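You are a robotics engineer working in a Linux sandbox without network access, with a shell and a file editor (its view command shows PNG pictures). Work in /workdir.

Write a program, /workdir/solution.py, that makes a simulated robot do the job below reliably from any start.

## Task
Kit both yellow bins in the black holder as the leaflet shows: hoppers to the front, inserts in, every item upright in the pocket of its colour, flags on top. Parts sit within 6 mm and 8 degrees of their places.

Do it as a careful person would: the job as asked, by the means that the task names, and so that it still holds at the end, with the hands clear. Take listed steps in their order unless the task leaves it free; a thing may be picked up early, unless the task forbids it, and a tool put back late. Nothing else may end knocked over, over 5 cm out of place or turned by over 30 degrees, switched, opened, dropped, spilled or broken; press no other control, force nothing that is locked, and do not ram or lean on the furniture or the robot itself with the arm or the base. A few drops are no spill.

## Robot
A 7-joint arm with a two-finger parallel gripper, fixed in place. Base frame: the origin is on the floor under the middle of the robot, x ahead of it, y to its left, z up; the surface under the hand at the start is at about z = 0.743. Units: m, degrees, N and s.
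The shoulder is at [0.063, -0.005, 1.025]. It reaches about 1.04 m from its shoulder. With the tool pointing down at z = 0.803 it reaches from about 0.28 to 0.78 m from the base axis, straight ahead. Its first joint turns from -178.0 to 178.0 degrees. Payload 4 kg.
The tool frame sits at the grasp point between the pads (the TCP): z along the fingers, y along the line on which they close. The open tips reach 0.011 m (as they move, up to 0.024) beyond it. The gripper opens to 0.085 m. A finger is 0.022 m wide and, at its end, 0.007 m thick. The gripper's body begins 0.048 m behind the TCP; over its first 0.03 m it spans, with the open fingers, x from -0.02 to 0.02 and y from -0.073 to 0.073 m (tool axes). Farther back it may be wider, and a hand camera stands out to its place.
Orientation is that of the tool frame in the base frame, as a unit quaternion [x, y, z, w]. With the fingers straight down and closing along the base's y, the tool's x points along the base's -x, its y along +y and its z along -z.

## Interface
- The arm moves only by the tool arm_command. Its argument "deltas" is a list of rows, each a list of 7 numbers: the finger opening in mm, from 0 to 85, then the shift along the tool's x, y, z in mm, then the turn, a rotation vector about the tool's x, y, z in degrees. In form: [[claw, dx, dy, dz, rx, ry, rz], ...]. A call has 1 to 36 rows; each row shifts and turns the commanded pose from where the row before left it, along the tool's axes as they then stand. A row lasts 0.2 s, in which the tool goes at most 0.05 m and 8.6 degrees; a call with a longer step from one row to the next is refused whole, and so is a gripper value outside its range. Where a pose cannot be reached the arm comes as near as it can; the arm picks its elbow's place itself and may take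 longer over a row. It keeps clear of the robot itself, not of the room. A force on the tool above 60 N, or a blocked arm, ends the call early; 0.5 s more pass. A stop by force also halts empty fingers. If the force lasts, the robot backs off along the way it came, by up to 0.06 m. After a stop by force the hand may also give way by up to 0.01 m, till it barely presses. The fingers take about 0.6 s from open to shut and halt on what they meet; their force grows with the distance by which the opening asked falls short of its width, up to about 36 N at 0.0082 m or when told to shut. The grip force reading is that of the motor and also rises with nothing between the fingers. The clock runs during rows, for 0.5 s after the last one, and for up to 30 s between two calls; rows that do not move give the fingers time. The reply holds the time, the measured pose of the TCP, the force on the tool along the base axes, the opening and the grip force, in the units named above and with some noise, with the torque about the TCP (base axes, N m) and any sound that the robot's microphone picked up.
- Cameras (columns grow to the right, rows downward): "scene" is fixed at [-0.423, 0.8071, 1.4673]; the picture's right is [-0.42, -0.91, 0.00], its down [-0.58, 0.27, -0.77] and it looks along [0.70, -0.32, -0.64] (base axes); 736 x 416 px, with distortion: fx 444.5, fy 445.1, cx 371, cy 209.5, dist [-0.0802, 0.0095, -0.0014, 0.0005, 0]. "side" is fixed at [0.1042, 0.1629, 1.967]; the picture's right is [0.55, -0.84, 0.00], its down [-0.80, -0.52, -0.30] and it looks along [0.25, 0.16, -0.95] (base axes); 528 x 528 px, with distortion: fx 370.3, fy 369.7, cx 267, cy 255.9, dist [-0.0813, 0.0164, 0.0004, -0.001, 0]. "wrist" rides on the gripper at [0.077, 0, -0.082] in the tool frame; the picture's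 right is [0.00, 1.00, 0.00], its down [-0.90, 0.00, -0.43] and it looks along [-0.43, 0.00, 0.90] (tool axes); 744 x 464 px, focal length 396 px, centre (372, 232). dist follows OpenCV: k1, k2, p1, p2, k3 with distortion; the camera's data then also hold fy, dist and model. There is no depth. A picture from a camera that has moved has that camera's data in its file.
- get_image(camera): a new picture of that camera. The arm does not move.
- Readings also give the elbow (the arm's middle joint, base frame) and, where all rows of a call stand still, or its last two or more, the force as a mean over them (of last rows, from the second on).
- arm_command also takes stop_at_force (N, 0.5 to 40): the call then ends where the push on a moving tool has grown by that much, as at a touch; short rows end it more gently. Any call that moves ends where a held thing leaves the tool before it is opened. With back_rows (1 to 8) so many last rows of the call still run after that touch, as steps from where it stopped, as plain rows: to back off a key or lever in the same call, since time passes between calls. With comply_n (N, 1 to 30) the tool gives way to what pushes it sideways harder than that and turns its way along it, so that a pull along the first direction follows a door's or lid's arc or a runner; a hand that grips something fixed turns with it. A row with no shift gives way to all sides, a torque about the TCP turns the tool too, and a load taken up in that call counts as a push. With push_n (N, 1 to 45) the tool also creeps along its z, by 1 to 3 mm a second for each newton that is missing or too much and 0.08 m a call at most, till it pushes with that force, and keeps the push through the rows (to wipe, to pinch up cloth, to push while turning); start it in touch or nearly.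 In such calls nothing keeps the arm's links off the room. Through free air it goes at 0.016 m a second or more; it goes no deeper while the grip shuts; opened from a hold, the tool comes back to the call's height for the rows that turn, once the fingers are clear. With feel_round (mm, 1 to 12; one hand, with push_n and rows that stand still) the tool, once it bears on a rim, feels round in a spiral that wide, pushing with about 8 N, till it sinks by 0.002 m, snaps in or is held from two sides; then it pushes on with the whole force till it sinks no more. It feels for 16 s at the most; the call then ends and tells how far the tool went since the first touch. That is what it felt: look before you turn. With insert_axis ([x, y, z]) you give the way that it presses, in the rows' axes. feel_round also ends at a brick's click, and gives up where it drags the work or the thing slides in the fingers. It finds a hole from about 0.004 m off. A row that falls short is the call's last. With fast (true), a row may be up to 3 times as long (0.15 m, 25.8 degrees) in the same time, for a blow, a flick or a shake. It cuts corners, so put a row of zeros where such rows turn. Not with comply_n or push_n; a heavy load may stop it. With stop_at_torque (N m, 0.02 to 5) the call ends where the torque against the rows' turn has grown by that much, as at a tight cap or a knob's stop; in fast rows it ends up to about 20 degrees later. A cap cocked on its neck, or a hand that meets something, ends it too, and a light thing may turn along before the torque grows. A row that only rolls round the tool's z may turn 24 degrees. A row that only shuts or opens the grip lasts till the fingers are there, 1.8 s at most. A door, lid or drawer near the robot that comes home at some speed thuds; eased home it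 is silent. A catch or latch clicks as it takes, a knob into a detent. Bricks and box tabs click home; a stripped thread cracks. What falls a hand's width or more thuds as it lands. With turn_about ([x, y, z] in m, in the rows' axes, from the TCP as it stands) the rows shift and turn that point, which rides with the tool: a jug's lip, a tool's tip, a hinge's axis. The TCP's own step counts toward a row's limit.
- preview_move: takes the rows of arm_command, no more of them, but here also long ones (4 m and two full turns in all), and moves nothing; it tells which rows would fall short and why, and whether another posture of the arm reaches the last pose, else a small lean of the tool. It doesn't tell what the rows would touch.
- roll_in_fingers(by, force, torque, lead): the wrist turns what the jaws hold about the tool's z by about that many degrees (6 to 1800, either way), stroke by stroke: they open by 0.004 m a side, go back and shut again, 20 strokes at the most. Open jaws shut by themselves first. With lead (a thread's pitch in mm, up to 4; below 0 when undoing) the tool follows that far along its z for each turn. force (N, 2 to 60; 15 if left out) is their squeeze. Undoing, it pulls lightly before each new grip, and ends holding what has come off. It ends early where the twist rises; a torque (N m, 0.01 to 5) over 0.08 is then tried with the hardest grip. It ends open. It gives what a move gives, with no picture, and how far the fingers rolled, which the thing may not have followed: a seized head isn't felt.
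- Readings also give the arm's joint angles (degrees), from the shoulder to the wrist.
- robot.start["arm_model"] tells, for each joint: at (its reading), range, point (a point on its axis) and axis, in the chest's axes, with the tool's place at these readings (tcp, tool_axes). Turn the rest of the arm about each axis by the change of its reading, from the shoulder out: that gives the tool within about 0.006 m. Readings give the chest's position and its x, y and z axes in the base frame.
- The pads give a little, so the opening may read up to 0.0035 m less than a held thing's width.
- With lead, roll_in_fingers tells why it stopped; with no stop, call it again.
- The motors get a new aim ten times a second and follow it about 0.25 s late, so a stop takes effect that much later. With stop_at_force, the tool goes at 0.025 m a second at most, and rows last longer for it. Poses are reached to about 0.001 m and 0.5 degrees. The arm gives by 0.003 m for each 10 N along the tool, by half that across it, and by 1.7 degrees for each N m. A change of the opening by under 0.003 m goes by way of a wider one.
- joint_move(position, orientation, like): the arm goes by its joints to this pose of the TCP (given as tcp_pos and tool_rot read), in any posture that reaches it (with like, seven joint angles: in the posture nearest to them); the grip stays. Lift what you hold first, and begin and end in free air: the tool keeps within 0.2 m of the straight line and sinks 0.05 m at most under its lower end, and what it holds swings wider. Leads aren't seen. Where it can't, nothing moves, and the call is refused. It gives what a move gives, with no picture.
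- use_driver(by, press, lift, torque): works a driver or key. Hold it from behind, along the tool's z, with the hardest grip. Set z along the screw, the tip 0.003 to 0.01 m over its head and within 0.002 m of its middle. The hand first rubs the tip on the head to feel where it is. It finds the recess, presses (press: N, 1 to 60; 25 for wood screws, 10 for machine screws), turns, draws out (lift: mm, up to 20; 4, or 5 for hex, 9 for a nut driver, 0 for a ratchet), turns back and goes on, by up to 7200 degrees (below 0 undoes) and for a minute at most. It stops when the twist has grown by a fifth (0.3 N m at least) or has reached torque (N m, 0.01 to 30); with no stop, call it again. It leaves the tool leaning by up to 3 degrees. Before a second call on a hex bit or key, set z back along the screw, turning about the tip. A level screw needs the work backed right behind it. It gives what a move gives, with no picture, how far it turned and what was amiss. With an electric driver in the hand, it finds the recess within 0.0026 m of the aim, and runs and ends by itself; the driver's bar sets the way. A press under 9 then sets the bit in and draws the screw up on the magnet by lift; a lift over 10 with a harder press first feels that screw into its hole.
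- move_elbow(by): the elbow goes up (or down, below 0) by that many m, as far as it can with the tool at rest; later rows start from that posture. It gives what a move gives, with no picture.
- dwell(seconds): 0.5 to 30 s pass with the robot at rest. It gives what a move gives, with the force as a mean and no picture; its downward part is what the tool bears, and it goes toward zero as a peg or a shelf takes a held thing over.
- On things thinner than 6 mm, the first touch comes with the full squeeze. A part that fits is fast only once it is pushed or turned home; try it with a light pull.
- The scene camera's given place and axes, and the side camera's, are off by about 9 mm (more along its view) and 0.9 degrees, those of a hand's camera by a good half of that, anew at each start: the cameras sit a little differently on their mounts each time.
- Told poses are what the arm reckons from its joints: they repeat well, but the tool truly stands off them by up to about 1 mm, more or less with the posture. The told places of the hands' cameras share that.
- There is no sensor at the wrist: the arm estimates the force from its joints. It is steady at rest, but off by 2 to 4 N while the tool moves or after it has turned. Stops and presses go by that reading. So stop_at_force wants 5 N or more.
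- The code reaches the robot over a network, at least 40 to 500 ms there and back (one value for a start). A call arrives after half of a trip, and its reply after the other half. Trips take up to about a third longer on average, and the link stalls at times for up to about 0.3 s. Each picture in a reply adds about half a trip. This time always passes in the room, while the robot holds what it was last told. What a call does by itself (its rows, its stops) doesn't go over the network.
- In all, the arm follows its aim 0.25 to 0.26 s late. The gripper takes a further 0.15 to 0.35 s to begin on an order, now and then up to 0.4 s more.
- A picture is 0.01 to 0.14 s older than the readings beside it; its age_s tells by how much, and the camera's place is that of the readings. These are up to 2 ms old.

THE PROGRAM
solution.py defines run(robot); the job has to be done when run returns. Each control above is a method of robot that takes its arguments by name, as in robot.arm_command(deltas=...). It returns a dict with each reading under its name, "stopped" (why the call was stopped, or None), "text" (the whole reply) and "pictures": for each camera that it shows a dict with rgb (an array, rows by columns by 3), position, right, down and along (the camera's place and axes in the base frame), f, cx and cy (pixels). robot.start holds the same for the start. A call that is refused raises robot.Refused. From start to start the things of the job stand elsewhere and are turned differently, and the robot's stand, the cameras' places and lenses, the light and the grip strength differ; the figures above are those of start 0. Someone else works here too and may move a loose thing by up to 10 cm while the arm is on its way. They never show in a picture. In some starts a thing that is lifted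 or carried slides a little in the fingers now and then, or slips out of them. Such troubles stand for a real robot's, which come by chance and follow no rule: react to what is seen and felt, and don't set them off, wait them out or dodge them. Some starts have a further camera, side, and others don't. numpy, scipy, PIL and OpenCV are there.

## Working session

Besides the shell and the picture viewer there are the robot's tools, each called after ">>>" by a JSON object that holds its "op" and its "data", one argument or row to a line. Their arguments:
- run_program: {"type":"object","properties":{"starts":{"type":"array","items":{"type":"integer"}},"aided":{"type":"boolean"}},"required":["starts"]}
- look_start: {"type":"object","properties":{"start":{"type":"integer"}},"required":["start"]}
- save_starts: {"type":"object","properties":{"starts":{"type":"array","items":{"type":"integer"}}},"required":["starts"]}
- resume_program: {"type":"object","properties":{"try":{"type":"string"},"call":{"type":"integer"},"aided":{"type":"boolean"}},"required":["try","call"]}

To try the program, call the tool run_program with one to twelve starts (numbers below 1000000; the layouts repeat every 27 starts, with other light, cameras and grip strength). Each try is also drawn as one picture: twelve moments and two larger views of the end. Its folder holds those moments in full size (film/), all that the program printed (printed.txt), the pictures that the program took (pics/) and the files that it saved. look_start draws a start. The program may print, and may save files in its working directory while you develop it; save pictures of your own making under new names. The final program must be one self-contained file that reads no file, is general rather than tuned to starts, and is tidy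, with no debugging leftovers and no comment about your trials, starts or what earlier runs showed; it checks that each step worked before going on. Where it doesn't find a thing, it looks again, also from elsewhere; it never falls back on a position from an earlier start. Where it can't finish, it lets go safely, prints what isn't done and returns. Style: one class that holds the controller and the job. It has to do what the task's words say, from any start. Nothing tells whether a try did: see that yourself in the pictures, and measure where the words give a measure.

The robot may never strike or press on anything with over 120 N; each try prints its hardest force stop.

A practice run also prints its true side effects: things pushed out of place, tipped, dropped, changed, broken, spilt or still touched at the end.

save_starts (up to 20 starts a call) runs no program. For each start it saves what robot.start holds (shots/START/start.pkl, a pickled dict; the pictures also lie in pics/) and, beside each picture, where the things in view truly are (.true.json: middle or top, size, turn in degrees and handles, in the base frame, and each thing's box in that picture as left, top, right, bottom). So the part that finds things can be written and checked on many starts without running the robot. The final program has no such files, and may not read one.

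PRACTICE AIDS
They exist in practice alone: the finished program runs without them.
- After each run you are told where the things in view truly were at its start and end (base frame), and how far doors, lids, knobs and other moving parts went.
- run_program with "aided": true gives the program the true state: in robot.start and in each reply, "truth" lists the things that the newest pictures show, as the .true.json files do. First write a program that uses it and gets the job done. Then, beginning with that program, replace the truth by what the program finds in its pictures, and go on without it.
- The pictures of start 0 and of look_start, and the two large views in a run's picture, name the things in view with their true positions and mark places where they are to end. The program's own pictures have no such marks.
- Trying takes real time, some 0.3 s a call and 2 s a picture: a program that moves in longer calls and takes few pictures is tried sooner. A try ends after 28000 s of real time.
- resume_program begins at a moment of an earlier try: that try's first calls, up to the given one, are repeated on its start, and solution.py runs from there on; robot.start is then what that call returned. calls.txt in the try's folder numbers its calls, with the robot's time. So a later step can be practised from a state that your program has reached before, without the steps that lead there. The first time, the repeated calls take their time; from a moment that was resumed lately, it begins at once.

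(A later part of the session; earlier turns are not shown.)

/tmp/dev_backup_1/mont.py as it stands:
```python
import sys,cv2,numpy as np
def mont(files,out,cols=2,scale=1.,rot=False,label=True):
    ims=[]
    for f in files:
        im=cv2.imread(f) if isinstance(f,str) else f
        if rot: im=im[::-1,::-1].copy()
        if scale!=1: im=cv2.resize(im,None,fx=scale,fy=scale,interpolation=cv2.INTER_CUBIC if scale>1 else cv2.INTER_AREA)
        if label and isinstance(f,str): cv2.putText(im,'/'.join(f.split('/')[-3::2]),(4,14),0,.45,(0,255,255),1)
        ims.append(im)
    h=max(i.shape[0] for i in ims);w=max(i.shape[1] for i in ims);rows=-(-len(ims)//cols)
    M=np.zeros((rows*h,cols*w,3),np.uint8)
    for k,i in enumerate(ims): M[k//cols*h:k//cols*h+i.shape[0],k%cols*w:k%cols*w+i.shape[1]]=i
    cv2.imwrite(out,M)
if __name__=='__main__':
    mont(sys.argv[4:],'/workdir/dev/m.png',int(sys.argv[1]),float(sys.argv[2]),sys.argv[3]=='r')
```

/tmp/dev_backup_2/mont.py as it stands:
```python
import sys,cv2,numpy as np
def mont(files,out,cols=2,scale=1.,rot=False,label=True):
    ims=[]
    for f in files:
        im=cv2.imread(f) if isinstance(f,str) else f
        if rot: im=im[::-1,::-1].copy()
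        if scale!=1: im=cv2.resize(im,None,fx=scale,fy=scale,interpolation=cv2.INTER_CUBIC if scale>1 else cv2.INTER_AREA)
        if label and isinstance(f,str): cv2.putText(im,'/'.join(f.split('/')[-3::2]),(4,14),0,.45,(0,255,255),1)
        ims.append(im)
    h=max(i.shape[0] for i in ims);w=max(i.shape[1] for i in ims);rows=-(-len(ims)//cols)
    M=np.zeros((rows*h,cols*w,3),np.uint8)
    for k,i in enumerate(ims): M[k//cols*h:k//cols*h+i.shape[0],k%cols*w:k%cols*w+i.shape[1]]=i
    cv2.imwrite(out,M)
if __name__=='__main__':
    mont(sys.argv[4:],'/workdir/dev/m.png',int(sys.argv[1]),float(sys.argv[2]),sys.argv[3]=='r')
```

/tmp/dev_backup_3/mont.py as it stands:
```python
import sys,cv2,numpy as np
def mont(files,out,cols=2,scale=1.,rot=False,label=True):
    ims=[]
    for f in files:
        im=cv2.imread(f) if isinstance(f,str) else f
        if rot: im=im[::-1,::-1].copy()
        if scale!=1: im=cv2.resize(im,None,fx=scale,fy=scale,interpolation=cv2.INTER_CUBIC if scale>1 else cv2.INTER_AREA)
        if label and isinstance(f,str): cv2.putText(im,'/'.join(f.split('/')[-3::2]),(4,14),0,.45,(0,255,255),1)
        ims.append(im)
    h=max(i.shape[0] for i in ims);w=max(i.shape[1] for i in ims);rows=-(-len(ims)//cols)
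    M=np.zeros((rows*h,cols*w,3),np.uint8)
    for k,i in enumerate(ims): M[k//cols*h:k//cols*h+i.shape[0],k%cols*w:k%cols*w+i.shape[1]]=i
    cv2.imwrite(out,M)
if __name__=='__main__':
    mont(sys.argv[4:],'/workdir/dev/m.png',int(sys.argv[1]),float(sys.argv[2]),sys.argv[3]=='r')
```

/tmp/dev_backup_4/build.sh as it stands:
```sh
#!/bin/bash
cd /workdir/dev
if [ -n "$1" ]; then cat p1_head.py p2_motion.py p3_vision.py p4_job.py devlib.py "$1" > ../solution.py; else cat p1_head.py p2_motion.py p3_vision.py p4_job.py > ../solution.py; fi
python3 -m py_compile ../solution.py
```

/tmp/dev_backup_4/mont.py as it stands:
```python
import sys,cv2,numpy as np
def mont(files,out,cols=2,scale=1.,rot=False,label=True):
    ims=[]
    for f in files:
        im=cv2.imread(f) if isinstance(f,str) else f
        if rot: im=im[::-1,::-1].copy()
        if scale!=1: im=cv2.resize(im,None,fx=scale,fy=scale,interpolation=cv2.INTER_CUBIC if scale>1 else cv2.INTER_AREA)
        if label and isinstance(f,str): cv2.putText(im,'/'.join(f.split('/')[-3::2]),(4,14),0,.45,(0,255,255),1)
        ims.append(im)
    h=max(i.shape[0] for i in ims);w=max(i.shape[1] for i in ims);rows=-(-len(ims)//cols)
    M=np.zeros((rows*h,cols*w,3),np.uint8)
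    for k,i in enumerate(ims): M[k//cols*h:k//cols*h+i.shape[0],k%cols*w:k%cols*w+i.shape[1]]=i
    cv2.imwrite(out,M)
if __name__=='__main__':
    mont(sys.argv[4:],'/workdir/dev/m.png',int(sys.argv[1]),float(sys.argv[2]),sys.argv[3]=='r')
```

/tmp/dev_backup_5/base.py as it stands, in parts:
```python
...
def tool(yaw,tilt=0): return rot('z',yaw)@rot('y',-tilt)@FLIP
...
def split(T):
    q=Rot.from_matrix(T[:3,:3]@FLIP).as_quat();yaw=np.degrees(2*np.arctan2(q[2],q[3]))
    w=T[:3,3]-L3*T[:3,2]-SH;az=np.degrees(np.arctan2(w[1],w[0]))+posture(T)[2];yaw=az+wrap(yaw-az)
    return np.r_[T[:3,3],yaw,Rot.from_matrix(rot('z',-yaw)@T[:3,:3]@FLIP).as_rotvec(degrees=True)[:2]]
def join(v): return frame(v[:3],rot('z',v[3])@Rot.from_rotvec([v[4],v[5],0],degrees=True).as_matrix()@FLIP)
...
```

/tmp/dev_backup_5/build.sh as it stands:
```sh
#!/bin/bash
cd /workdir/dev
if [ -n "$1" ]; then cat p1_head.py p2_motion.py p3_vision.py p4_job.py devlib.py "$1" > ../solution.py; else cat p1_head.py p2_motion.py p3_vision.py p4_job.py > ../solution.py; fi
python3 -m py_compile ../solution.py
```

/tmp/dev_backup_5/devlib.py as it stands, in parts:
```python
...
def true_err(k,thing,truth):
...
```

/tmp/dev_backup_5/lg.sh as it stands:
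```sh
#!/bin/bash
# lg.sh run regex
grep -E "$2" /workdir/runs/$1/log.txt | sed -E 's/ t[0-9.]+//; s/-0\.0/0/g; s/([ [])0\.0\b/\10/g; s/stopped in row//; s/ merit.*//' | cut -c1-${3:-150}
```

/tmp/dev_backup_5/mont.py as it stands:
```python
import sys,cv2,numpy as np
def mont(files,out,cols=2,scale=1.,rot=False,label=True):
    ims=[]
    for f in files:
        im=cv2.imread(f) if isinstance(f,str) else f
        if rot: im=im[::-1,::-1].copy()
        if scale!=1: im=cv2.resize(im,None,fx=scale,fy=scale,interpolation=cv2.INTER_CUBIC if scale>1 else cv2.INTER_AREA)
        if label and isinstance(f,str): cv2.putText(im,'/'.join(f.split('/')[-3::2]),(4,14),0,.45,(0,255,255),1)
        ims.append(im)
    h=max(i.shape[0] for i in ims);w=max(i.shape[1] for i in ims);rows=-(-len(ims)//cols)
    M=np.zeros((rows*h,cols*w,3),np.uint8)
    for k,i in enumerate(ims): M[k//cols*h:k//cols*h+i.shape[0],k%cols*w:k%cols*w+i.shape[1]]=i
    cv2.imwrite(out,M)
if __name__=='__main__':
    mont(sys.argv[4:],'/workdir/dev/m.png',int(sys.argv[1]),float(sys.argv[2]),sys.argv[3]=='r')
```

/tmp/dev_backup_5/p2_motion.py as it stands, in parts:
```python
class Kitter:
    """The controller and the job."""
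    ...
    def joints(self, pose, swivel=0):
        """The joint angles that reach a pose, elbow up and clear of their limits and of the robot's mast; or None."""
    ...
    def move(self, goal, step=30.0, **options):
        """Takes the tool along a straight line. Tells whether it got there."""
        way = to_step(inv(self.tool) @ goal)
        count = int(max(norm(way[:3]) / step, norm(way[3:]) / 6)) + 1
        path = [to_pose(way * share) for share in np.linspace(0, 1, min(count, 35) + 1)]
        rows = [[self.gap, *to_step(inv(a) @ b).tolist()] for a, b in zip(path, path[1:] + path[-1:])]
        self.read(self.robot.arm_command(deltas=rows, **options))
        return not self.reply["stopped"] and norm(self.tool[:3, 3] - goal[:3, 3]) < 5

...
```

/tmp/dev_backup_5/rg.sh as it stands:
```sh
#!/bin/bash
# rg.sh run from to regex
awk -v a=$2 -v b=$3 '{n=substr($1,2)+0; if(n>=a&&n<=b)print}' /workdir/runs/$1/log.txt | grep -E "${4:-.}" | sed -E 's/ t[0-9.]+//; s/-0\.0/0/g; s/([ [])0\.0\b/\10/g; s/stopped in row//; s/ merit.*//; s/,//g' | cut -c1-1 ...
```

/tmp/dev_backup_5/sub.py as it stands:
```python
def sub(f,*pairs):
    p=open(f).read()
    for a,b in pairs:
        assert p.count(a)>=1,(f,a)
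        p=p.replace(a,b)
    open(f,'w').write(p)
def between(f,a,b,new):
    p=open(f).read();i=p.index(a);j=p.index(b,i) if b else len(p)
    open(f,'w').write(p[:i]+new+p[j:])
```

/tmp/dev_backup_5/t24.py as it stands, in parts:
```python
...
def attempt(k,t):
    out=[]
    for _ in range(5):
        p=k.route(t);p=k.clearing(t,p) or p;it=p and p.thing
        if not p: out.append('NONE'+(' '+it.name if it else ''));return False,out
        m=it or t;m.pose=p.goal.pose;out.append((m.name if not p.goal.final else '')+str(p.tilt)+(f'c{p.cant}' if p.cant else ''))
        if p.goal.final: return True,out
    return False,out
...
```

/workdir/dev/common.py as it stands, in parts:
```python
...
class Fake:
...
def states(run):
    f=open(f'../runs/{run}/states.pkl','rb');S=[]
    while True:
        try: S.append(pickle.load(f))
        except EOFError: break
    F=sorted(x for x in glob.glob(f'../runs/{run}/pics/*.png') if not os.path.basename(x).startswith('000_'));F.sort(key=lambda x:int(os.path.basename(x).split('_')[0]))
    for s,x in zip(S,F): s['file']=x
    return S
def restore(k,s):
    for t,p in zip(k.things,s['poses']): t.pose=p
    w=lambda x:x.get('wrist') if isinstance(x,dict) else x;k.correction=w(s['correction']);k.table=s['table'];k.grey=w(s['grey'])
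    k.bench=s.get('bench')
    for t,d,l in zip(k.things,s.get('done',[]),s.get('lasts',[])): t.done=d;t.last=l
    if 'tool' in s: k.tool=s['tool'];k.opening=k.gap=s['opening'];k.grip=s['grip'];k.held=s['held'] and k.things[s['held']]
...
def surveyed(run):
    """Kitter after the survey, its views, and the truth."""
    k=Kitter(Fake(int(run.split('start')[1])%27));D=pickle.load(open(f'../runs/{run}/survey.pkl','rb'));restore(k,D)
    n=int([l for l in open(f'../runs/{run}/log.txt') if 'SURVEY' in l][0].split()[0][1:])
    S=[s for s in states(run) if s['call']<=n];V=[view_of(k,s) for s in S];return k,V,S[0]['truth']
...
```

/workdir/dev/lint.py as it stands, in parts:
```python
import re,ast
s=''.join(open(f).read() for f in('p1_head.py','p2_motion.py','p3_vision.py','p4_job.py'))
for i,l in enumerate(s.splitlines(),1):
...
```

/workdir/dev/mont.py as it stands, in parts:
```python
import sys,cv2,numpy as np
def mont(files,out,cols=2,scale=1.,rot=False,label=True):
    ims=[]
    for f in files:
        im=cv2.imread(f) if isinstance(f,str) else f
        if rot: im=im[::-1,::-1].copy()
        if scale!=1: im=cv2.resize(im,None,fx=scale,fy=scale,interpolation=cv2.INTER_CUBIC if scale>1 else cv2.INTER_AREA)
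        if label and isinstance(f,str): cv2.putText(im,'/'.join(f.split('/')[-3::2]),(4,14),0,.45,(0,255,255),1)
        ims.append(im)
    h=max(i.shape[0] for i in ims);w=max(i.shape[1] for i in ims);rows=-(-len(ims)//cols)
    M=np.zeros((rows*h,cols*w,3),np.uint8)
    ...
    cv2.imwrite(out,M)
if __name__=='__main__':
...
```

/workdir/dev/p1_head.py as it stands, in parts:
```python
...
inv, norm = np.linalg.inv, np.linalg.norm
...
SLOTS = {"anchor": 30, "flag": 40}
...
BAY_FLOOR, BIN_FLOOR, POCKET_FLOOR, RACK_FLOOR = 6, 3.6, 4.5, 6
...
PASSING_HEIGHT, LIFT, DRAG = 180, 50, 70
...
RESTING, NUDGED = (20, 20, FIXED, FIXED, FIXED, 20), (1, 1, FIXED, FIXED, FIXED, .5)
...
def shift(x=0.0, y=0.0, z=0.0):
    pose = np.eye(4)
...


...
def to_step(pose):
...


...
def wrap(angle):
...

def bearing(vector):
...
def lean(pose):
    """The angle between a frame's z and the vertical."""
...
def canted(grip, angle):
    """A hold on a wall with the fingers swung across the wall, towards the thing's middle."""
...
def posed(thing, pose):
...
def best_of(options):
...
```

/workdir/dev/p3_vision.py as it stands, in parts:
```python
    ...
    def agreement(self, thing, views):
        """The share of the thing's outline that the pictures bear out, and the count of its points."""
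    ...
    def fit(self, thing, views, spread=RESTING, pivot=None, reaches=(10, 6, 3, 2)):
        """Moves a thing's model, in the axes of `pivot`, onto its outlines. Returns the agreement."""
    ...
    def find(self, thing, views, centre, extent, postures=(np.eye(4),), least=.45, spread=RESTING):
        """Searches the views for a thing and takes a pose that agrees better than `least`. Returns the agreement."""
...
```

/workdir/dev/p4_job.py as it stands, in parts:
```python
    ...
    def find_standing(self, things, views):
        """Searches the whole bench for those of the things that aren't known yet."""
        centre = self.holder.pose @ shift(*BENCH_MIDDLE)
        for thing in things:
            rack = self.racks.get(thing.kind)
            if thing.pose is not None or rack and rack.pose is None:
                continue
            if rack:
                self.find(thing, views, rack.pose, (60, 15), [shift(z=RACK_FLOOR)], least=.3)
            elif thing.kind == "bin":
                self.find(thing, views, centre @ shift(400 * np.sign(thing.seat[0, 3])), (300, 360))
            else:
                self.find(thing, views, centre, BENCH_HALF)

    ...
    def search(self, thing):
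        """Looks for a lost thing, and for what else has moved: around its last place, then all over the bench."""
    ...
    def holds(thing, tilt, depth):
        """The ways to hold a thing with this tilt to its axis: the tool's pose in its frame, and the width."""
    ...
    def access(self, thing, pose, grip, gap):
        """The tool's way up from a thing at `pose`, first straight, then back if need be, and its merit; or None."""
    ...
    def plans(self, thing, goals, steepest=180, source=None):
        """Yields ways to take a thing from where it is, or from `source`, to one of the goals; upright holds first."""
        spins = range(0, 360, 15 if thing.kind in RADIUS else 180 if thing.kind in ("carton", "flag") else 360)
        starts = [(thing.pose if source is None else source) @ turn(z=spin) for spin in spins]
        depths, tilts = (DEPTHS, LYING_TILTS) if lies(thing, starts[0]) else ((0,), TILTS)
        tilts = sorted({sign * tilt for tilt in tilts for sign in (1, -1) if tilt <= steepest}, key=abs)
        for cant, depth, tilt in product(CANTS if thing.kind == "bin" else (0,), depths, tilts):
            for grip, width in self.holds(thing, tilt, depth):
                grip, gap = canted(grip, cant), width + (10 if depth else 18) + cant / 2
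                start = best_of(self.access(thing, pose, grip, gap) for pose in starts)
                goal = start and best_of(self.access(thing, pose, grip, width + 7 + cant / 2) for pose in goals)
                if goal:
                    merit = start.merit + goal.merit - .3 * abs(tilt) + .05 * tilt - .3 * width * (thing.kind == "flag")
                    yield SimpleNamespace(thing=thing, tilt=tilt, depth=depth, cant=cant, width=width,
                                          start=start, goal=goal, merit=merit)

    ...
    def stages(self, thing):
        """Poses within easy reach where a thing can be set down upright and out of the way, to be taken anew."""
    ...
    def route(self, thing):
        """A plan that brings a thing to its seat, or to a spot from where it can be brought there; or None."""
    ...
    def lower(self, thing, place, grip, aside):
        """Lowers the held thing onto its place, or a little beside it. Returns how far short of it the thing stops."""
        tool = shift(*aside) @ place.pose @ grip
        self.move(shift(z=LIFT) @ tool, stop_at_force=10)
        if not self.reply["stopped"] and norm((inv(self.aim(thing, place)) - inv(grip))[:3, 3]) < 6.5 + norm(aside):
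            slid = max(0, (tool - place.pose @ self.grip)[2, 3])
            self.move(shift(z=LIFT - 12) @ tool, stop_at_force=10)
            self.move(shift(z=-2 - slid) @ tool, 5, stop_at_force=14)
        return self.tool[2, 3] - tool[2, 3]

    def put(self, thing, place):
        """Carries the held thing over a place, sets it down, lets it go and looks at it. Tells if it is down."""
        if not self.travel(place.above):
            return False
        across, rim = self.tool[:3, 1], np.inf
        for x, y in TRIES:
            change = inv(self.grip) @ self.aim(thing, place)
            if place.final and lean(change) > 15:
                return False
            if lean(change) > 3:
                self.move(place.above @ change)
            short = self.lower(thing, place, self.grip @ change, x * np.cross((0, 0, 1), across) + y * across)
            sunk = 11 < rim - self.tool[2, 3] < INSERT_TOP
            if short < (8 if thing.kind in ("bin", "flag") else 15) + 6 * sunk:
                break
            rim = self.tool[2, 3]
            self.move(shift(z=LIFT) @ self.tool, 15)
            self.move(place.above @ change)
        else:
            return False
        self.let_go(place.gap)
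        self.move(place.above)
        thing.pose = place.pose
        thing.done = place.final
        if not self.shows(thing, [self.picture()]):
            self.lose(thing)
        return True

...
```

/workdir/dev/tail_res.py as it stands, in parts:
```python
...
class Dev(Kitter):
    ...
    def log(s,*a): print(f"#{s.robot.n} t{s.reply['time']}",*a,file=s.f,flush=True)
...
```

```bash
cd /workdir/dev; cat devlib.py; cat t32.py; cat > t35.py <<'E'
# flag insertions: errors at the low aim
from common import *
import re
for run in sys.argv[1:]:
    L=[l for l in open(f'../runs/{run}/log.txt')];S={s['call']:s for s in states(run)}
    k=Kitter(Fake(0));seen=set()
    for i,l in enumerate(L):
        if re.search('aim (red|green) flag',l) and 'move lower' in L[i-1]:
            c=int(l.split()[0][1:]);s=S[c];restore(k,s);t=k.held
            if t.name in seen: continue
            seen.add(t.name)
            res=[x for x in L[i+1:i+4] if 'move lower' in x][-1];z=re.search(r'\[(.*?)\]',res).group(1).split()[:3]
            print(run,c,t.name,'end',z,'insert err',true_err(k,t.parent,s['truth']),'flag err',true_err(k,t,s['truth']),'yaw',round(wrap(bearing(s['tool'][:2,0])-bearing(t.parent.pose[:2,0]))),'tilt',round(180-lean(s['tool'])))
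E
python3 t35.py $(ls ../runs | grep -E '^02[678]_' | grep -v 027_start68) 2>&1 | sed 's/,//g' | cut -c1-170
```

```text
ORDER=lambda k:[k.inserts[0],k.bins[0],k.items[3],k.items[2],k.items[0],k.items[1],k.items[4],k.items[5],k.flags[0],k.inserts[1],k.bins[1],k.items[10],k.items[11],k.items[6],k.items[7],k.items[8]]
def true_err(k,thing,truth):
    if not truth or thing.pose is None: return None
    names={'bin':'kit bin','insert':'pocket insert','anchor':'floor anchor','red flag':'kit flag','blue can':'chain spray can','red cartridge':'grease cartridge','purple bottle':'threadlocker bottle','teal bottle':'oil bottle','green carton':'sensor carton','black carton':'fuse carton','brown carton':'safety pin carton','pink carton':'shim carton','white cartridge':'resin cartridge'}
    n=names.get(thing.kind) or names.get(thing.name);c=apply(thing.pose,(thing.low+thing.high)/2)
    ts=[t for t in truth if t['name']==n]
    if not ts: return None
    t=min(ts,key=lambda t:norm(np.array(t['centre'])*1000-c))
    dy=bearing(thing.pose[:2,0])-t['yaw']+(180 if thing.kind=='bin' else 0);dy=0 if thing.kind in RADIUS else wrap(dy) if thing.kind in('bin','insert') else wrap(2*dy)/2
    return np.r_[c-np.array(t['centre'])*1000,dy,lean(thing.pose),t['tilt']].round(1).tolist()
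def draw(k,view,things,s=1):
    im=np.clip(view.rgb*140,0,255).astype(np.uint8)[:,:,::-1];im=cv2.resize(im,None,fx=s,fy=s,interpolation=cv2.INTER_CUBIC)
    for t in things:
        if t.pose is None: continue
        m=k.edges(t,view,3)
        for p,w,d in zip(k.pixels(view,apply(inv(k.eye(view))@t.pose,m.points)),m.weight,m.miss):
            cv2.circle(im,tuple(((p+.5)*s*16-8).astype(int).tolist()),12,(0,255,0) if w>.3 and abs(d)<1.5 else (255,0,255),-1,cv2.LINE_AA,4)
    return im
# aims with a notable change, and parents' errors, from logs
import sys,re
for run in sys.argv[1:]:
    for l in open(f'../runs/{run}/log.txt'):
        if ' aim ' in l:
            v=[float(x) for x in re.search(r'moved \[(.*?)\]',l).group(1).split()]
            if max(map(abs,v))>3.2: print(run,l.split()[0],l.split(' aim ')[1].strip().replace('-0.0','0').replace('0.0','0'))
        if 'lower False' in l and float(re.search(r'\[(.*?)\]',l).group(1).split()[2])>9: print(run,l.split()[0],'MISS',re.search(r'\[(.*?)\]',l).group(1).split()[2])
026_start54 372 red flag end ['0.2' '-0.1' '3.4'] insert err [0.4 -0.0 0.1 0.1 0.0 0.0] flag err [0.6 0.9 13.8 0.1 0.1 0.0] yaw 180 tilt 0
026_start54 392 green flag end ['0.2' '-0.4' '2.2'] insert err [0.1 0.6 0.1 -0.3 0.0 0.0] flag err None yaw 0 tilt 20
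026_start55 374 red flag end ['0.2' '-0.4' '3.4'] insert err [-0.6 0.4 0.6 0.3 0.0 0.0] flag err [0.6 -0.7 12.7 -1.1 0.2 0.0] yaw 0 tilt 0
026_start55 394 green flag end ['0.5' '-1.3' '6.5'] insert err [0.1 0.8 0.6 0.5 0.0 0.0] flag err None yaw 0 tilt 0
026_start56 391 red flag end ['0.3' '0.4' '3.1'] insert err [-1.2 -1.2 -0.2 -0.5 0.0 0.0] flag err [0.4 -1.5 11.1 0.8 0.2 0.0] yaw 0 tilt 0
026_start56 411 green flag end ['0.6' '-0.4' '6.2'] insert err [-0.9 -1.2 -0.2 0.3 0.0 0.0] flag err None yaw 0 tilt 0
026_start57 374 red flag end ['0.2' '0.8' '2.4'] insert err [-1.6 -0.0 0.3 0.0 0.0 0.0] flag err [-0.8 0.2 11.9 -0.1 0.6 0.0] yaw -180 tilt 21
026_start57 395 green flag end ['0.8' '-0.2' '2.6'] insert err [-1.3 0.0 0.3 -0.4 0.0 0.0] flag err None yaw 0 tilt 30
026_start58 392 red flag end ['0.1' '0.4' '17.1'] insert err [1.1 -0.2 0.3 0.3 0.0 0.0] flag err [0.9 0.1 12.3 0.2 0.1 0.0] yaw 180 tilt 10
026_start58 419 green flag end ['-0.3' '-0.1' '8.0'] insert err [0.7 0.8 0.3 0.2 0.0 0.0] flag err None yaw 0 tilt 20
026_start59 767 red flag end ['0.5' '0.2' '3.5'] insert err [-1.4 -0.1 0.3 0.0 0.0 0.0] flag err [0.0 -1.5 11.4 -0.0 0.1 0.0] yaw 0 tilt 0
026_start60 396 red flag end ['0.3' '-0.0' '2.2'] insert err [0.7 -1.0 0.3 0.2 0.0 0.0] flag err [0.9 1.0 10.8 0.2 0.3 0.0] yaw -180 tilt 10
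026_start60 416 green flag end ['-0.3' '-0.0' '2.7'] insert err [0.4 -0.8 0.3 0.4 0.0 0.0] flag err None yaw 0 tilt 20
026_start61 490 red flag end ['0.7' '0.5' '2.5'] insert err [-0.3 -0.9 0.5 0.2 0.0 0.0] flag err [0.3 -1.9 9.9 0.4 0.5 0.0] yaw 180 tilt 10
026_start61 510 green flag end ['-0.2' '1.3' '5.7'] insert err [-0.2 -0.2 0.5 -0.3 0.0 0.0] flag err None yaw 0 tilt 20
027_start59 366 red flag end ['-0.2' '0.4' '3.2'] insert err [-1.2 0.4 0.4 -0.3 0.0 0.0] flag err [0.1 -2.4 11.9 0.9 0.2 0.0] yaw 0 tilt 0
027_start59 386 green flag end ['0.4' '0.2' '2.1'] insert err [-0.5 -0.7 0.4 0.3 0.0 0.0] flag err None yaw 0 tilt 0
027_start62 408 red flag end ['-0.6' '0.5' '3.2'] insert err [0.7 0.3 0.2 0.4 0.0 0.0] flag err [0.2 0.8 12.9 -0.8 0.2 0.0] yaw -180 tilt 0
027_start62 428 green flag end ['1.3' '-0.4' '18.6'] insert err [-0.3 1.2 0.2 -0.4 0.0 0.0] flag err None yaw 0 tilt 0
027_start63 356 red flag end ['0.3' '0.0' '2.6'] insert err [0.2 -0.6 0.2 -0.3 0.0 0.0] flag err [0.6 -1.2 12.1 -0.3 0.5 0.0] yaw 180 tilt 1
027_start63 376 green flag end ['-0.1' '0.1' '2.3'] insert err [0.7 1.0 0.2 0.1 0.0 0.0] flag err None yaw 0 tilt 1
027_start64 389 red flag end ['0.6' '-0.5' '2.8'] insert err [-0.6 0.5 0.1 0.2 0.0 0.0] flag err [0.1 -0.5 11.1 0.5 0.2 0.0] yaw 0 tilt 0
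027_start64 409 green flag end ['-0.1' '-0.4' '3.0'] insert err [0.2 0.7 0.1 0.2 0.0 0.0] flag err None yaw 0 tilt 0
027_start65 375 red flag end ['-0.2' '-0.2' '1.8'] insert err [1.0 0.7 1.4 0.4 0.0 0.0] flag err [0.2 0.6 12.6 0.4 0.1 0.0] yaw 0 tilt 0
027_start65 395 green flag end ['0.8' '-0.4' '18.4'] insert err [0.2 0.4 1.4 0.4 0.0 0.0] flag err None yaw 0 tilt 0
027_start66 397 red flag end ['-0.1' '-0.4' '2.4'] insert err [0.0 -0.2 0.5 -0.5 0.0 0.0] flag err [-0.2 0.5 9.6 -0.4 0.3 0.0] yaw 0 tilt 0
027_start66 437 green flag end ['0.1' '0.6' '2.2'] insert err [-0.3 -0.6 0.5 0.2 0.0 0.0] flag err None yaw 0 tilt 10
027_start67 397 red flag end ['0.2' '-0.1' '17.8'] insert err [0.7 0.4 0.4 0.2 0.0 0.0] flag err [1.7 -0.2 12.0 0.4 0.7 0.0] yaw 0 tilt 0
027_start67 424 green flag end ['0.4' '0.1' '16.8'] insert err [1.0 -0.0 0.4 -0.3 0.0 0.0] flag err None yaw 0 tilt 0
028_start68 397 red flag end ['0.1' '0.5' '2.4'] insert err [0.4 -0.8 0.2 -0.5 0.0 0.0] flag err [1.6 0.9 9.9 0.3 0.5 0.0] yaw 90 tilt 0
028_start68 417 green flag end ['0.3' '0.4' '7.2'] insert err [0.1 -0.2 0.2 0.4 0.0 0.0] flag err None yaw 0 tilt 0
028_start69 374 red flag end ['-0.0' '0.4' '3.5'] insert err [0.0 0.1 0.5 -0.3 0.0 0.0] flag err [-1.1 -0.2 12.5 0.9 0.3 0.0] yaw 180 tilt 0
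028_start69 394 green flag end ['0.4' '-0.7' '3.2'] insert err [-0.5 0.6 0.5 0.1 0.0 0.0] flag err None yaw 0 tilt 0
028_start70 434 red flag end ['0.1' '0.6' '2.4'] insert err [0.4 0.1 0.4 0.5 0.0 0.0] flag err [2.9 -1.0 10.0 -0.8 0.2 0.0] yaw -180 tilt 0
028_start70 454 green flag end ['0.2' '0.4' '16.9'] insert err [0.7 -0.1 0.4 -0.1 0.0 0.0] flag err None yaw 0 tilt 10
028_start71 374 red flag end ['0.7' '0.1' '2.2'] insert err [0.2 0.2 0.6 0.3 0.0 0.0] flag err [-0.6 -0.3 12.0 0.6 0.3 0.0] yaw 180 tilt 10
028_start71 394 green flag end ['-0.0' '-0.3' '3.1'] insert err [-0.1 0.5 0.6 0.1 0.0 0.0] flag err None yaw 0 tilt 20
028_start72 382 red flag end ['0.2' '0.0' '2.7'] insert err [-0.5 -0.6 0.9 -0.1 0.0 0.0] flag err [-1.1 0.7 11.4 -0.4 0.2 0.0] yaw -180 tilt 9
028_start72 402 green flag end ['0.0' '-0.5' '2.5'] insert err [-0.1 -0.2 0.9 -0.5 0.0 0.0] flag err None yaw 0 tilt 20
028_start73 385 red flag end ['-0.0' '0.3' '3.1'] insert err [0.3 -1.6 1.6 0.1 0.0 0.0] flag err [-1.4 0.5 14.0 0.1 0.1 0.0] yaw 180 tilt 0
028_start73 405 green flag end ['0.1' '0.7' '2.3'] insert err [0.2 -1.4 1.6 -0.3 0.0 0.0] flag err None yaw 0 tilt 10
028_start74 376 red flag end ['0.5' '0.3' '17.6'] insert err [0.3 0.4 0.7 -0.3 0.0 0.0] flag err [1.1 -0.4 13.6 -0.2 0.2 0.0] yaw 0 tilt 0
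028_start74 433 green flag end ['0.1' '-0.5' '2.3'] insert err [0.5 1.2 0.7 -0.0 0.0 0.0] flag err None yaw 0 tilt 0
028_start75 486 red flag end ['-0.1' '-0.1' '2.3'] insert err [-0.2 -1.3 0.1 -0.3 0.0 0.0] flag err [1.7 -0.0 9.8 -0.2 1.2 2.0] yaw 90 tilt 1
028_start75 506 green flag end ['-0.1' '0.1' '2.6'] insert err [-0.4 -0.8 0.1 0.3 0.0 0.0] flag err None yaw 0 tilt 0
```

```bash
cd /workdir/dev; cat > t36.py <<'E'
# racked things: score at slots against the survey's result
from common import *
for run in sys.argv[1:]:
    k,V,tr=surveyed(run);tr=[t for s in states(run)[:11] for t in s['truth']]
    for t in k.items[6:8]+k.flags:
        rack=k.racks[t.kind];p=t.pose;rel=to_step(inv(rack.pose)@p).round(1);a=k.agreement(t,V)[0]
        t.pose=rack.pose@shift(np.sign(rel[0])*SLOTS[t.kind],0,RACK_FLOOR);b=k.fit(t,V,NUDGED,reaches=(4,2));e=true_err(k,t,tr)
        print(run,t.name,rel[[0,1,5]],round(a,2),'slot',round(b,2),e and e[:2]);t.pose=p
E
python3 t36.py 028_start72 027_start67 028_start68 028_start69 028_start70 028_start71 028_start73 028_start74 028_start75
```

```text
028_start72 steel anchor [37.7 10.3  3.6] 0.41 slot 0.75 [0.1, -0.2]
028_start72 steel anchor [-29.8 -12.3   2.2] 0.5 slot 0.75 [-0.3, -0.2]
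028_start72 red flag [-40.2   0.4  -0.4] 0.81 slot 0.81 [0.8, -0.9]
028_start72 green flag [39.9  0.4 -0.8] 0.7 slot 0.7 None
027_start67 steel anchor [-30.1   0.2  -2.9] 0.78 slot 0.76 [1.1, 0.6]
027_start67 steel anchor [30.4 11.3 11.4] 0.39 slot 0.73 [1.2, 0.1]
027_start67 red flag [-40.1   0.4  -0.6] 0.83 slot 0.83 [1.2, 0.5]
027_start67 green flag [40.3  0.4 -0.5] 0.61 slot 0.63 None
028_start68 steel anchor [-30.1   0.    7.5] 0.72 slot 0.74 [-0.2, -1.1]
028_start68 steel anchor [30.   0.1  3.6] 0.82 slot 0.83 [0.1, -0.2]
028_start68 red flag [40.  -0.1 -0. ] 0.87 slot 0.87 [0.8, -0.6]
028_start68 green flag [-40.   -0.1  -0.4] 0.76 slot 0.76 None
028_start69 steel anchor [30.1 -0.2  5. ] 0.82 slot 0.79 [-0.1, -0.3]
028_start69 steel anchor [-29.9  -0.3  -4.1] 0.83 slot 0.82 [-0.9, 0.1]
028_start69 red flag [ 40.2  -0.1 179.4] 0.82 slot 0.83 [-1.0, -0.5]
028_start69 green flag [-39.8  -0.   -0.8] 0.72 slot 0.72 None
028_start70 steel anchor [-29.9  -0.2  -2.6] 0.82 slot 0.84 [1.1, -0.6]
028_start70 steel anchor [30.1 -0.1 -1.1] 0.78 slot 0.78 [1.1, -0.7]
028_start70 red flag [-40.1   0.   -0.5] 0.83 slot 0.83 [1.1, -0.1]
028_start70 green flag [40.  -0.  -0.7] 0.64 slot 0.65 None
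028_start71 steel anchor [29.9  0.3 -2.8] 0.79 slot 0.76 [0.4, -0.3]
028_start71 steel anchor [-29.9   0.1   1.2] 0.77 slot 0.77 [-0.2, 0.3]
028_start71 red flag [ 40.   -0.1 179.6] 0.85 slot 0.85 [-0.2, -0.0]
028_start71 green flag [-39.7  -0.2  -0.5] 0.75 slot 0.77 None
028_start73 steel anchor [30.6  0.2 -3.7] 0.77 slot 0.78 [-0.2, -1.4]
028_start73 steel anchor [-29.5  -0.2  -0.2] 0.72 slot 0.7 [-0.8, -1.9]
028_start73 red flag [40.  -0.1 -0.5] 0.72 slot 0.73 [-0.6, -2.8]
028_start73 green flag [-39.7  -0.1  -0.4] 0.56 slot 0.63 None
028_start74 steel anchor [30.1 -0.2  3.3] 0.8 slot 0.8 [0.7, 0.4]
028_start74 steel anchor [-30.1  -0.1  -0.3] 0.83 slot 0.83 [-0.0, 1.3]
028_start74 red flag [40.2 -0.2 -0.4] 0.83 slot 0.83 [0.2, 0.6]
028_start74 green flag [-39.9  -0.2  -0.2] 0.79 slot 0.8 None
028_start75 steel anchor [30.   0.   5.1] 0.77 slot 0.76 [0.0, -0.9]
028_start75 steel anchor [-29.8  -0.    4.4] 0.8 slot 0.79 [-0.5, -0.5]
028_start75 red flag [40.  -0.1 -0. ] 0.84 slot 0.83 [-0.2, -1.3]
028_start75 green flag [-40.   -0.   -0.3] 0.75 slot 0.76 None
```

```bash
cd /workdir/dev; cp -r /workdir/dev /tmp/dev_backup_6 2>/dev/null; python3 - <<'E'
from sub import *
sub('p4_job.py',
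("""                self.find(thing, views, rack.pose, (60, 15), [shift(z=RACK_FLOOR)], least=.3)
""","""                slots = [posed(thing, pose) for pose in self.stages(thing)]
                scores = [self.fit(body, views, NUDGED, reaches=(4, 2)) for body in slots]
                thing.pose = slots[np.argmax(scores)].pose if max(scores, default=0) > .3 else None
"""),
("""            for grip, width in self.holds(thing, tilt, depth):
                grip, gap = canted(grip, cant), width + (10 if depth else 18) + cant / 2
                start = best_of(self.access(thing, pose, grip, gap) for pose in starts)
                goal = start and best_of(self.access(thing, pose, grip, width + 7 + cant / 2) for pose in goals)
""","""            for square, width in self.holds(thing, tilt, depth):
                grip, gap = canted(square, cant), width + (10 if depth else 18) + cant / 2
                start = best_of(self.access(thing, pose, grip, gap) for pose in starts)
                goal = start and best_of(self.access(thing, pose, grip, width + 7 + cant / 2) for pose in goals
                                         if not cant or self.access(thing, pose, square, width + 7))
"""))
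E
(python3 t34.py 028_start72 028_start73 027_start67 > /tmp/o1 2>&1 &) ; time python3 t24.py '[0,1]' 3 21 2 5 9 14 20 2>&1 | tail; cat /tmp/o1; ./lg.sh 028_start75 'PICK|SAY' 160 | head -12; grep -h "cant [12]0" ../runs/0*/log.txt | head; grep -l "cant [12]0" ../runs/0*/log.txt
```

```text
bad 0 of 36
028_start72 base 89 peak MB 275 s 32 missing [] [0.8 1.  1.2 0.4] [-0.94 -3.8   5.23  0.28 -0.34  0.29]
028_start73 base 275 peak MB 275 s 23 missing [] [0.9 2.6 2.  0.8] [  1.67  -1.02 -10.14   0.29  -0.43   0.31]
027_start67 base 275 peak MB 283 s 30 missing [] [1.4 1.5 0.8 2. ] [ 0.43 -4.95  7.47  0.08  0.09 -0.2 ]
#22 PICK yellow bin tilt 0 at [ 66. -12.] w 11 depth 0 cant 0 z 119 lean 0 final True
#42 PICK yellow bin tilt 0 at [69. 56.] w 11 depth 0 cant 20 z 118 lean 0 final True
#119 SAY yellow bin: couldn't be set down there
#132 PICK yellow bin tilt 20 at [ -0. 115.] w 14.5 depth 0 cant 0 z 121 lean 0 final True
#152 PICK white insert tilt 0 at [-0.  0.] w 18 depth 0 cant 0 z 116 lean 0 final True
#172 PICK blue insert tilt 10 at [-1.  0.] w 22 depth 0 cant 0 z 117 lean 0 final True
#192 PICK purple bottle tilt 0 at [0. 0.] w 16 depth 0 cant 0 z 113 lean 0 final True
#212 PICK teal bottle tilt 0 at [0. 0.] w 16 depth 0 cant 0 z 113 lean 0 final True
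#232 PICK red cartridge tilt 0 at [0. 0.] w 35 depth 0 cant 0 z 111 lean 0 final True
#252 PICK blue can tilt 0 at [0. 0.] w 39 depth 0 cant 0 z 117 lean 0 final True
#272 PICK green carton tilt 10 at [-1.  0.] w 28 depth 0 cant 0 z 113 lean 0 final True
#291 PICK black carton tilt 0 at [0. 0.] w 28 depth 0 cant 0 z 111 lean 0 final True
#9 t241.9 PICK yellow bin tilt 10 at [-66. -46.] w 11 depth 0 cant 20 z 120 lean 0 final True merit -16 -5 real 42
#9 t241.9 PICK yellow bin tilt 20 at [-69. -12.] w 11 depth 0 cant 20 z 120 lean 0 final False merit -15 -15 real 44
#44 t146.1 PICK yellow bin tilt 10 at [ -67. -114.] w 11 depth 0 cant 10 z 120 lean 0 final True merit -14 -23 real 366
#42 t133.3 PICK yellow bin tilt 0 at [69. 56.] w 11 depth 0 cant 20 z 118 lean 0 final True merit -19 -22 real 200
../runs/021_start29/log.txt
../runs/022_start29/log.txt
../runs/027_start67/log.txt
../runs/028_start75/log.txt
real	4m27.139s
user	4m24.293s
sys	0m0.193s
```

```bash
cd /workdir/dev; cat > t37.py <<'E'
from common import *
from t24 import attempt
for run,c in (('028_start75',42),('027_start67',44)):
    k=Kitter(Fake(int(run.split('start')[1])%27));s=[s for s in states(run) if s['call']==c][0];restore(k,s);k.held=None;k.bins[0].done=True
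    t=k.bins[1];print(run,t.pose[:2,3].round(),round(norm(t.pose[:2,3]-k.shoulder[:2])),round(bearing(t.pose[:2,1])))
    p=k.route(t);print(p.tilt,p.cant,p.goal.grip[:3,3].round(),p.goal.final)
    print(attempt(k,t))
E
python3 t37.py; ./rg.sh 027_start67 44 64 | cut -c1-170;  ./rg.sh 022_start29 9 30 | cut -c1-170
```

```text
028_start75 [ 945. -141.] 896 -120
0 20 [ 69.  56. 118.] True
(True, ['0c20'])
027_start67 [ 929. -129.] 878 55
10 10 [ -67. -114.  120.] True
(True, ['10c10'])
#44 fit shows yellow bin 0.75 moved [1.0 0.3 0 0 0 0.1] err [1.6 0.6 0.5 0 0 0]
#44 PICK yellow bin tilt 10 at [ -67. -114.] w 11 depth 0 cant 10 z 120 lean 0 final True
#45 fingers 34.0 34.5 0 
#47 fit confirm yellow bin 0.73 moved [0.1 0.2 0 0 0 0.1] err [1.2 -0.1 0.5 0.6 0 0]
#48 move pick True  [0.4 -0.3 -0.7 -0.2 -0.1 0.1] F [-2.9 1.4 -2.0] 34.5
#49 fit confirm yellow bin 0.81 moved [-0.1 -0.2 0 0 0 -0.1] err [1.0 -0.1 0.5 0.5 0 0]
#50 move pick True  [-0.3 0.3 0.3 -0.2 0 0] F [-1.1 -0.8 0.3] 34.5
#51 fit confirm yellow bin 0.81 moved [0.1 0.2 0 0 0 0] err [1.1 0 0.5 0.5 0 0]
#52 fingers 1 12.3 33.1 
#53 move pick True  [0.1 0.3 -1.1 0 0.2 0] F [0.2 -2.4 -1.7] 12.3
#54 move pick True  [-0.3 0 0.6 -0.1 0 0] F [-1.2 -1.0 -1.2] 12.3
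#56 aim yellow bin 0.8 moved [1.1 -1.4 1.2 0 -0.6 -0.2] err [1.9 -0.6 0 -0.2 0.6 0]
#57 move lower True  [-0.2 -0.3 0.5 0.3 0.2 0] F [0.4 0.2 -1.4] 12.3
#58 aim yellow bin 0.8 moved [1.2 -1.6 1.0 -0.1 -0.6 -0.2] err [1.6 -1.0 -0.2 0.2 0.4 0]
#59 move lower True  [0.7 0.1 0.3 -0.1 0.1 -0.3] F [0.7 -1.1 -2.3] 12.3
#60 move lower True  [0.1 0.9 2.5 -0.3 0.3 0.4] F [-0.3 0.7 1.9] 12.3
#61 fingers 23.0 23.1 0.1 
#62 move let_go True  [0.8 -0.7 -2.5 0.3 -0.5 -0.1] F [-0.1 -1.4 -2.7] 23.1
#63 move put True  [-0.8 0.6 0.4 -0.5 -0.1 0] F [-1.0 1.1 -0.3] 23.1
#64 fit shows yellow bin 0.8 moved [-0.6 1.6 0 0 0 -0.3] err [0.9 0 0.5 -0.3 0 0]
#64 PICK white insert tilt 0 at [-0.  0.] w 18 depth 0 cant 0 z 116 lean 0 final True
#9 fit shows green can 0.84 moved [-0.1 0.3 0 0 0 0] err 
#9 fit shows blue insert 0.93 moved [0.1 0 0 0 0 0] err [-0.2 -0.7 0.9 -0.5 0 0]
#9 fit shows purple bottle 0.73 moved [-0.1 0.1 0 0 0 0] err [0.4 -0.5 0.4 0 0 0]
#9 fit shows green carton 0.81 moved [0.1 0.2 0 0 0 0.1] err [0.6 -0.5 0.4 -0.1 0 0]
#9 fit shows brown carton 0.87 moved [-0.1 0 0 0 0 0] err [-0.6 -0.1 0.4 -0.4 0 0]
#9 fit locate yellow bin 0.02 moved [-0.6 0 0 0 0 -0.1] err [-80.3 -35.3 0.6 -0.5 0 0]
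#9 find yellow bin 0.8 [-0.5 -0.8 0.6 0.3 0 0]
#9 PICK yellow bin tilt 20 at [-69. -12.] w 11 depth 0 cant 20 z 120 lean 0 final False
#10 fingers 39.0 39.3 0 
#12 fit confirm yellow bin 0.75 moved [0 0.2 0 0 0 0] err [-0.3 -0.6 0.6 0.3 0 0]
#13 move pick True  [-0.3 0 -0.9 -0.2 -0.3 0.1] F [-1.3 -2.0 0.1] 39.3
#14 fit confirm yellow bin 0.7 moved [0.4 -0.3 0 0 0 0.2] err [-0.1 -1.1 0.6 0.5 0 0]
#15 move pick True  [0.6 0.3 0.9 0 0.2 0] F [-0.8 -0.1 -0.4] 39.3
#16 fit confirm yellow bin 0.72 moved [-0.3 0.3 0 0 0 -0.2] err [-0.3 -0.7 0.6 0.3 0 0]
#17 fingers 1 12.8 31.0 
#18 move pick True  [0.3 0.3 0 0.2 0 -0.1] F [0 -0.1 -2.5] 12.8
#19 move pick True  [-0.5 0 -1.3 0 0.1 -0.3] F [-0.4 0.3 -3.0] 12.8
#21 aim yellow bin 0.72 moved [-0.6 0.2 0.2 0.1 0.2 0] err [0.5 -1.3 -0.2 -0.3 0.8 0]
#22 move lower True  [-0.6 0.2 0 0.2 -0.4 0.3] F [-0.8 0.7 -3.1] 13.3
#23 aim yellow bin 0.8 moved [-0.7 0.2 0 0.1 0.2 0] err [1.0 -1.8 -0.6 -0.3 0.5 1.0]
#24 move lower True  [0.4 -0.5 -0.3 0.3 0.1 -0.1] F [0.6 -0.4 -1.6] 13.3
#25 move lower True  [0.5 0.1 2.8 -0.2 0.2 -0.3] F [0.5 -0.4 2.5] 13.3
#26 fingers 28.0 28.1 0 
#27 move let_go True  [-0.6 -0.1 -1.8 -0.2 -0.1 0.3] F [0.5 -1.6 -0.8] 28.1
#28 move put True  [-0.9 0.2 0 -0.1 0.1 -0.1] F [0.9 -0.5 -0.4] 28.1
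#29 fit shows yellow bin 0.81 moved [-1.2 0.5 0 0 0 0.2] err [-0.6 0 0.6 0.2 0 0]
#29 PICK yellow bin tilt 20 at [-66. -12.] w 11 depth 0 cant 0 z 121 lean 0 final True
#30 fingers 29.0 29.2 0.1 
```

```bash
cd /workdir/dev; cat >> t37.py <<'E'
    if c==42:
        g=p.goal;sq=canted(g.grip,-20)
        for name,T in (('above',g.above),('above square',g.above@inv(g.grip)@sq),('low',g.pose@g.grip),('low square',g.pose@sq),('other',g.above@inv(g.grip)@canted(g.grip,20)),('other low',g.pose@canted(g.grip,20))):
            j=k.joints(T);print(name,T[:3,3].round(),T[:3,2].round(2),j if j is None else j.round())
        for s in states(run):
            if s['call'] in (54,56,59): print(s['call'],s['tool'][:3,3].round(),s['tool'][:3,2].round(2),[(t['centre'],t['tilt']) for t in s['truth'] if t['name']=='kit bin'])
E
python3 t37.py; sed -n 50,62p ../runs/028_start75/calls.txt | cut -c1-300; python3 mont.py 3 0.6 3 ../runs/028_start75/v049.jpg ../runs/028_start75/v054.jpg ../runs/028_start75/v056.jpg; ls
```

```text
028_start75 [ 945. -141.] 896 -120
0 20 [ 69.  56. 118.] True
(True, ['0c20'])
above [ 611.  159. 1038.] [-0.24  0.24 -0.94] [  8.  49.   0.  36. -17. 107.  34.]
above square [ 608.  161. 1039.] [-0.01  0.01 -1.  ] [16. 38.  0. 53. -1. 89. 29.]
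low [670. 167. 864.] [-0.24  0.24 -0.94] [  8.  65.   0.  34. -16.  93.  38.]
low square [668. 170. 865.] [-0.01  0.01 -1.  ] [15. 53.  0. 56. -1. 72. 30.]
other [ 613.  157. 1037.] [-0.44  0.44 -0.78] None
other low [672. 165. 863.] [-0.44  0.44 -0.78] None
54 [ 611.  159. 1038.] [-0.24  0.24 -0.94] [([0.452, 0.29, 0.809], 0), ([0.506, 0.168, 1.004], 18)]
56 [ 798. -146. 1039.] [ 0.3  -0.17 -0.94] [([0.452, 0.29, 0.809], 0), ([0.901, -0.13, 1.0], 19)]
59 [ 798. -147. 1027.] [ 0.25 -0.12 -0.96] [([0.452, 0.29, 0.809], 0), ([0.898, -0.13, 0.983], 15)]
027_start67 [ 929. -129.] 878 55
10 10 [ -67. -114.  120.] True
(True, ['10c10'])
50 155.1 s arm_command
51 157.7 s arm_command
52 159.8 s arm_command
53 169.0 s joint_move
54 169.3 s get_image
55 184.2 s joint_move
56 184.6 s get_image
57 192.6 s arm_command
58 194.6 s arm_command
59 195.0 s get_image
60 203.2 s arm_command
61 205.0 s arm_command
62 207.1 s arm_command
ba.py
base.py
build.sh
common.py
cstat.py
devlib.py
dims.py
geo.py
inh.py
l1.txt
l2.txt
lay.py
layouts
lg.sh
lint.py
m.png
m1.png
meas.py
mkdrop.py
mkresume.py
mont.py
offline.py
p1_head.py
p2_motion.py
p3_vision.py
p4_job.py
prof.py
rect.py
rg.sh
sub.py
t1.py
t10.py
t11.py
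t12.py
t13.py
t14.py
t15.py
t16.py
t17.py
t18.py
t19.py
t2.py
t20.py
t21.py
t22.py
t23.py
t24.py
t25.py
t26.py
t27.py
t28.py
t29.py
t3.py
t30.py
t31.py
t32.py
t33.py
t34.py
t35.py
t36.py
t37.py
t4.py
t5.py
t6.py
t7.py
t7b.py
t8.py
t9.py
tab.py
tail_bin.py
tail_data.py
tail_drop.py
tail_log.py
tail_res.py
tail_survey.py
vw.py
z_scene.png
z_side.png
```

```bash
cd /workdir/dev; python3 - <<'E'
from sub import *
sub('p4_job.py',
("""            if place.final and lean(change) > 15:
                return False
            if lean(change) > 3:
                self.move(place.above @ change)
""","""            if place.final and lean(change) > (25 if thing.kind == "bin" else 15):
                return False
            if lean(change) > 3 and not self.move(place.above @ change):
                return False
"""),
("""        self.move(shift(z=LIFT) @ tool, stop_at_force=10)
        if not self.reply["stopped"] and norm(""","""        over = self.move(shift(z=LIFT) @ tool, stop_at_force=10)
        if over and norm("""))
sub('p2_motion.py',
("""norm(self.tool[:3, 3] - goal[:3, 3]) < 5""","""norm(to_step(inv(goal) @ self.tool)) < 5"""))
E
cat mkresume.py; grep -h " move .* True" ../runs/02[678]*/log.txt | python3 -c "
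import sys,re,numpy as np
v=np.array([[float(x) for x in re.search(r'\[(.*?)\]',l).group(1).split()] for l in sys.stdin]);n=np.linalg.norm(v,axis=1);print(len(n),np.sort(n)[-12:].round(1))"
```

```text
# mkresume.py RUN CALL idx,idx -> tail_res.py : restores the state at the last picture <= CALL and delivers these parts
import sys,pickle
from common import states
run,c=sys.argv[1],int(sys.argv[2]);s=[s for s in states(run) if s['call']<=c][-1];s.pop('truth')
t=open(sys.argv[4] if len(sys.argv)>4 else 'tail_log.py').read()
t=t.replace("    try: k.work()",f'''    D=pickle.loads({pickle.dumps(s)!r})
    for t,p,d,l in zip(k.things,D['poses'],D['done'],D['lasts']): t.pose=p;t.done=d;t.last=l
    k.correction=D['correction'];k.table=D['table'];k.grey=D['grey'];k.gap=k.opening
    try: [k.deliver(k.parts[i]) for i in [{sys.argv[3]}]]''')
open('tail_res.py','w').write(t)
4011 [ 3.9  4.   4.   4.   4.   4.1  4.3  4.5  4.6  4.8  4.8 15.8]
```

```bash
cd /workdir/dev; cat ../runs/02[678]*/log.txt | python3 -c "
import sys,re,numpy as np,collections
D=collections.defaultdict(list);prev=''
for l in sys.stdin:
    if ' move ' in l and 'True' in l: D[(l.split()[3],' '.join(prev.split()[2:4]) if 'move' in prev or 'fit' in prev else prev.split()[2])].append(np.linalg.norm([float(x) for x in re.search(r'\[(.*?)\]',l).group(1).split()]))
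    prev=l
for k,v in D.items(): print(k,len(v),np.sort(v)[-3:].round(1))"; python3 mkresume.py 028_start75 42 1 && ./build.sh tail_res.py
```

```text
('pick', 'fit confirm') 933 [1.8 2.  2.1]
('pick', 'fingers') 434 [1.9 2.6 2.8]
('pick', 'move pick') 430 [1.8 1.9 2. ]
('lower', 'aim yellow') 108 [1.5 1.5 1.5]
('lower', 'move lower') 396 [4.  4.3 4.8]
('let_go', 'fingers') 415 [4.5 4.6 4.8]
('put', 'move let_go') 428 [1.9 2.  2.8]
('lower', 'aim white') 98 [1.3 1.4 1.5]
('lower', 'aim blue') 94 [1.4 1.5 1.7]
('lower', 'aim purple') 48 [1.3 1.5 1.7]
('lower', 'aim teal') 46 [1.2 1.2 1.3]
('lower', 'aim red') 110 [1.3 1.5 1.6]
('lower', 'aim green') 102 [1.2 1.2 1.3]
('lower', 'aim black') 59 [1.2 1.2 1.4]
('lower', 'aim steel') 88 [1.4 1.5 1.6]
('lower', 'aim orange') 46 [1.2 1.3 1.6]
('lower', 'aim brown') 46 [1.5 1.8 2. ]
('lower', 'aim pink') 44 [1.6 1.7 1.8]
('withdraw', 'SAY') 43 [1.4 1.4 3. ]
('put', 'move lower') 17 [2.5 2.7 3. ]
('put', 'move put') 19 [1.1 1.1 1.2]
('put', 'aim yellow') 3 [ 0.9  1.4 15.8]
('lower', 'move put') 1 [0.6]
('put', 'aim black') 2 [0.7 1.3]
('withdraw', 'LOSE') 1 [0.9]
```

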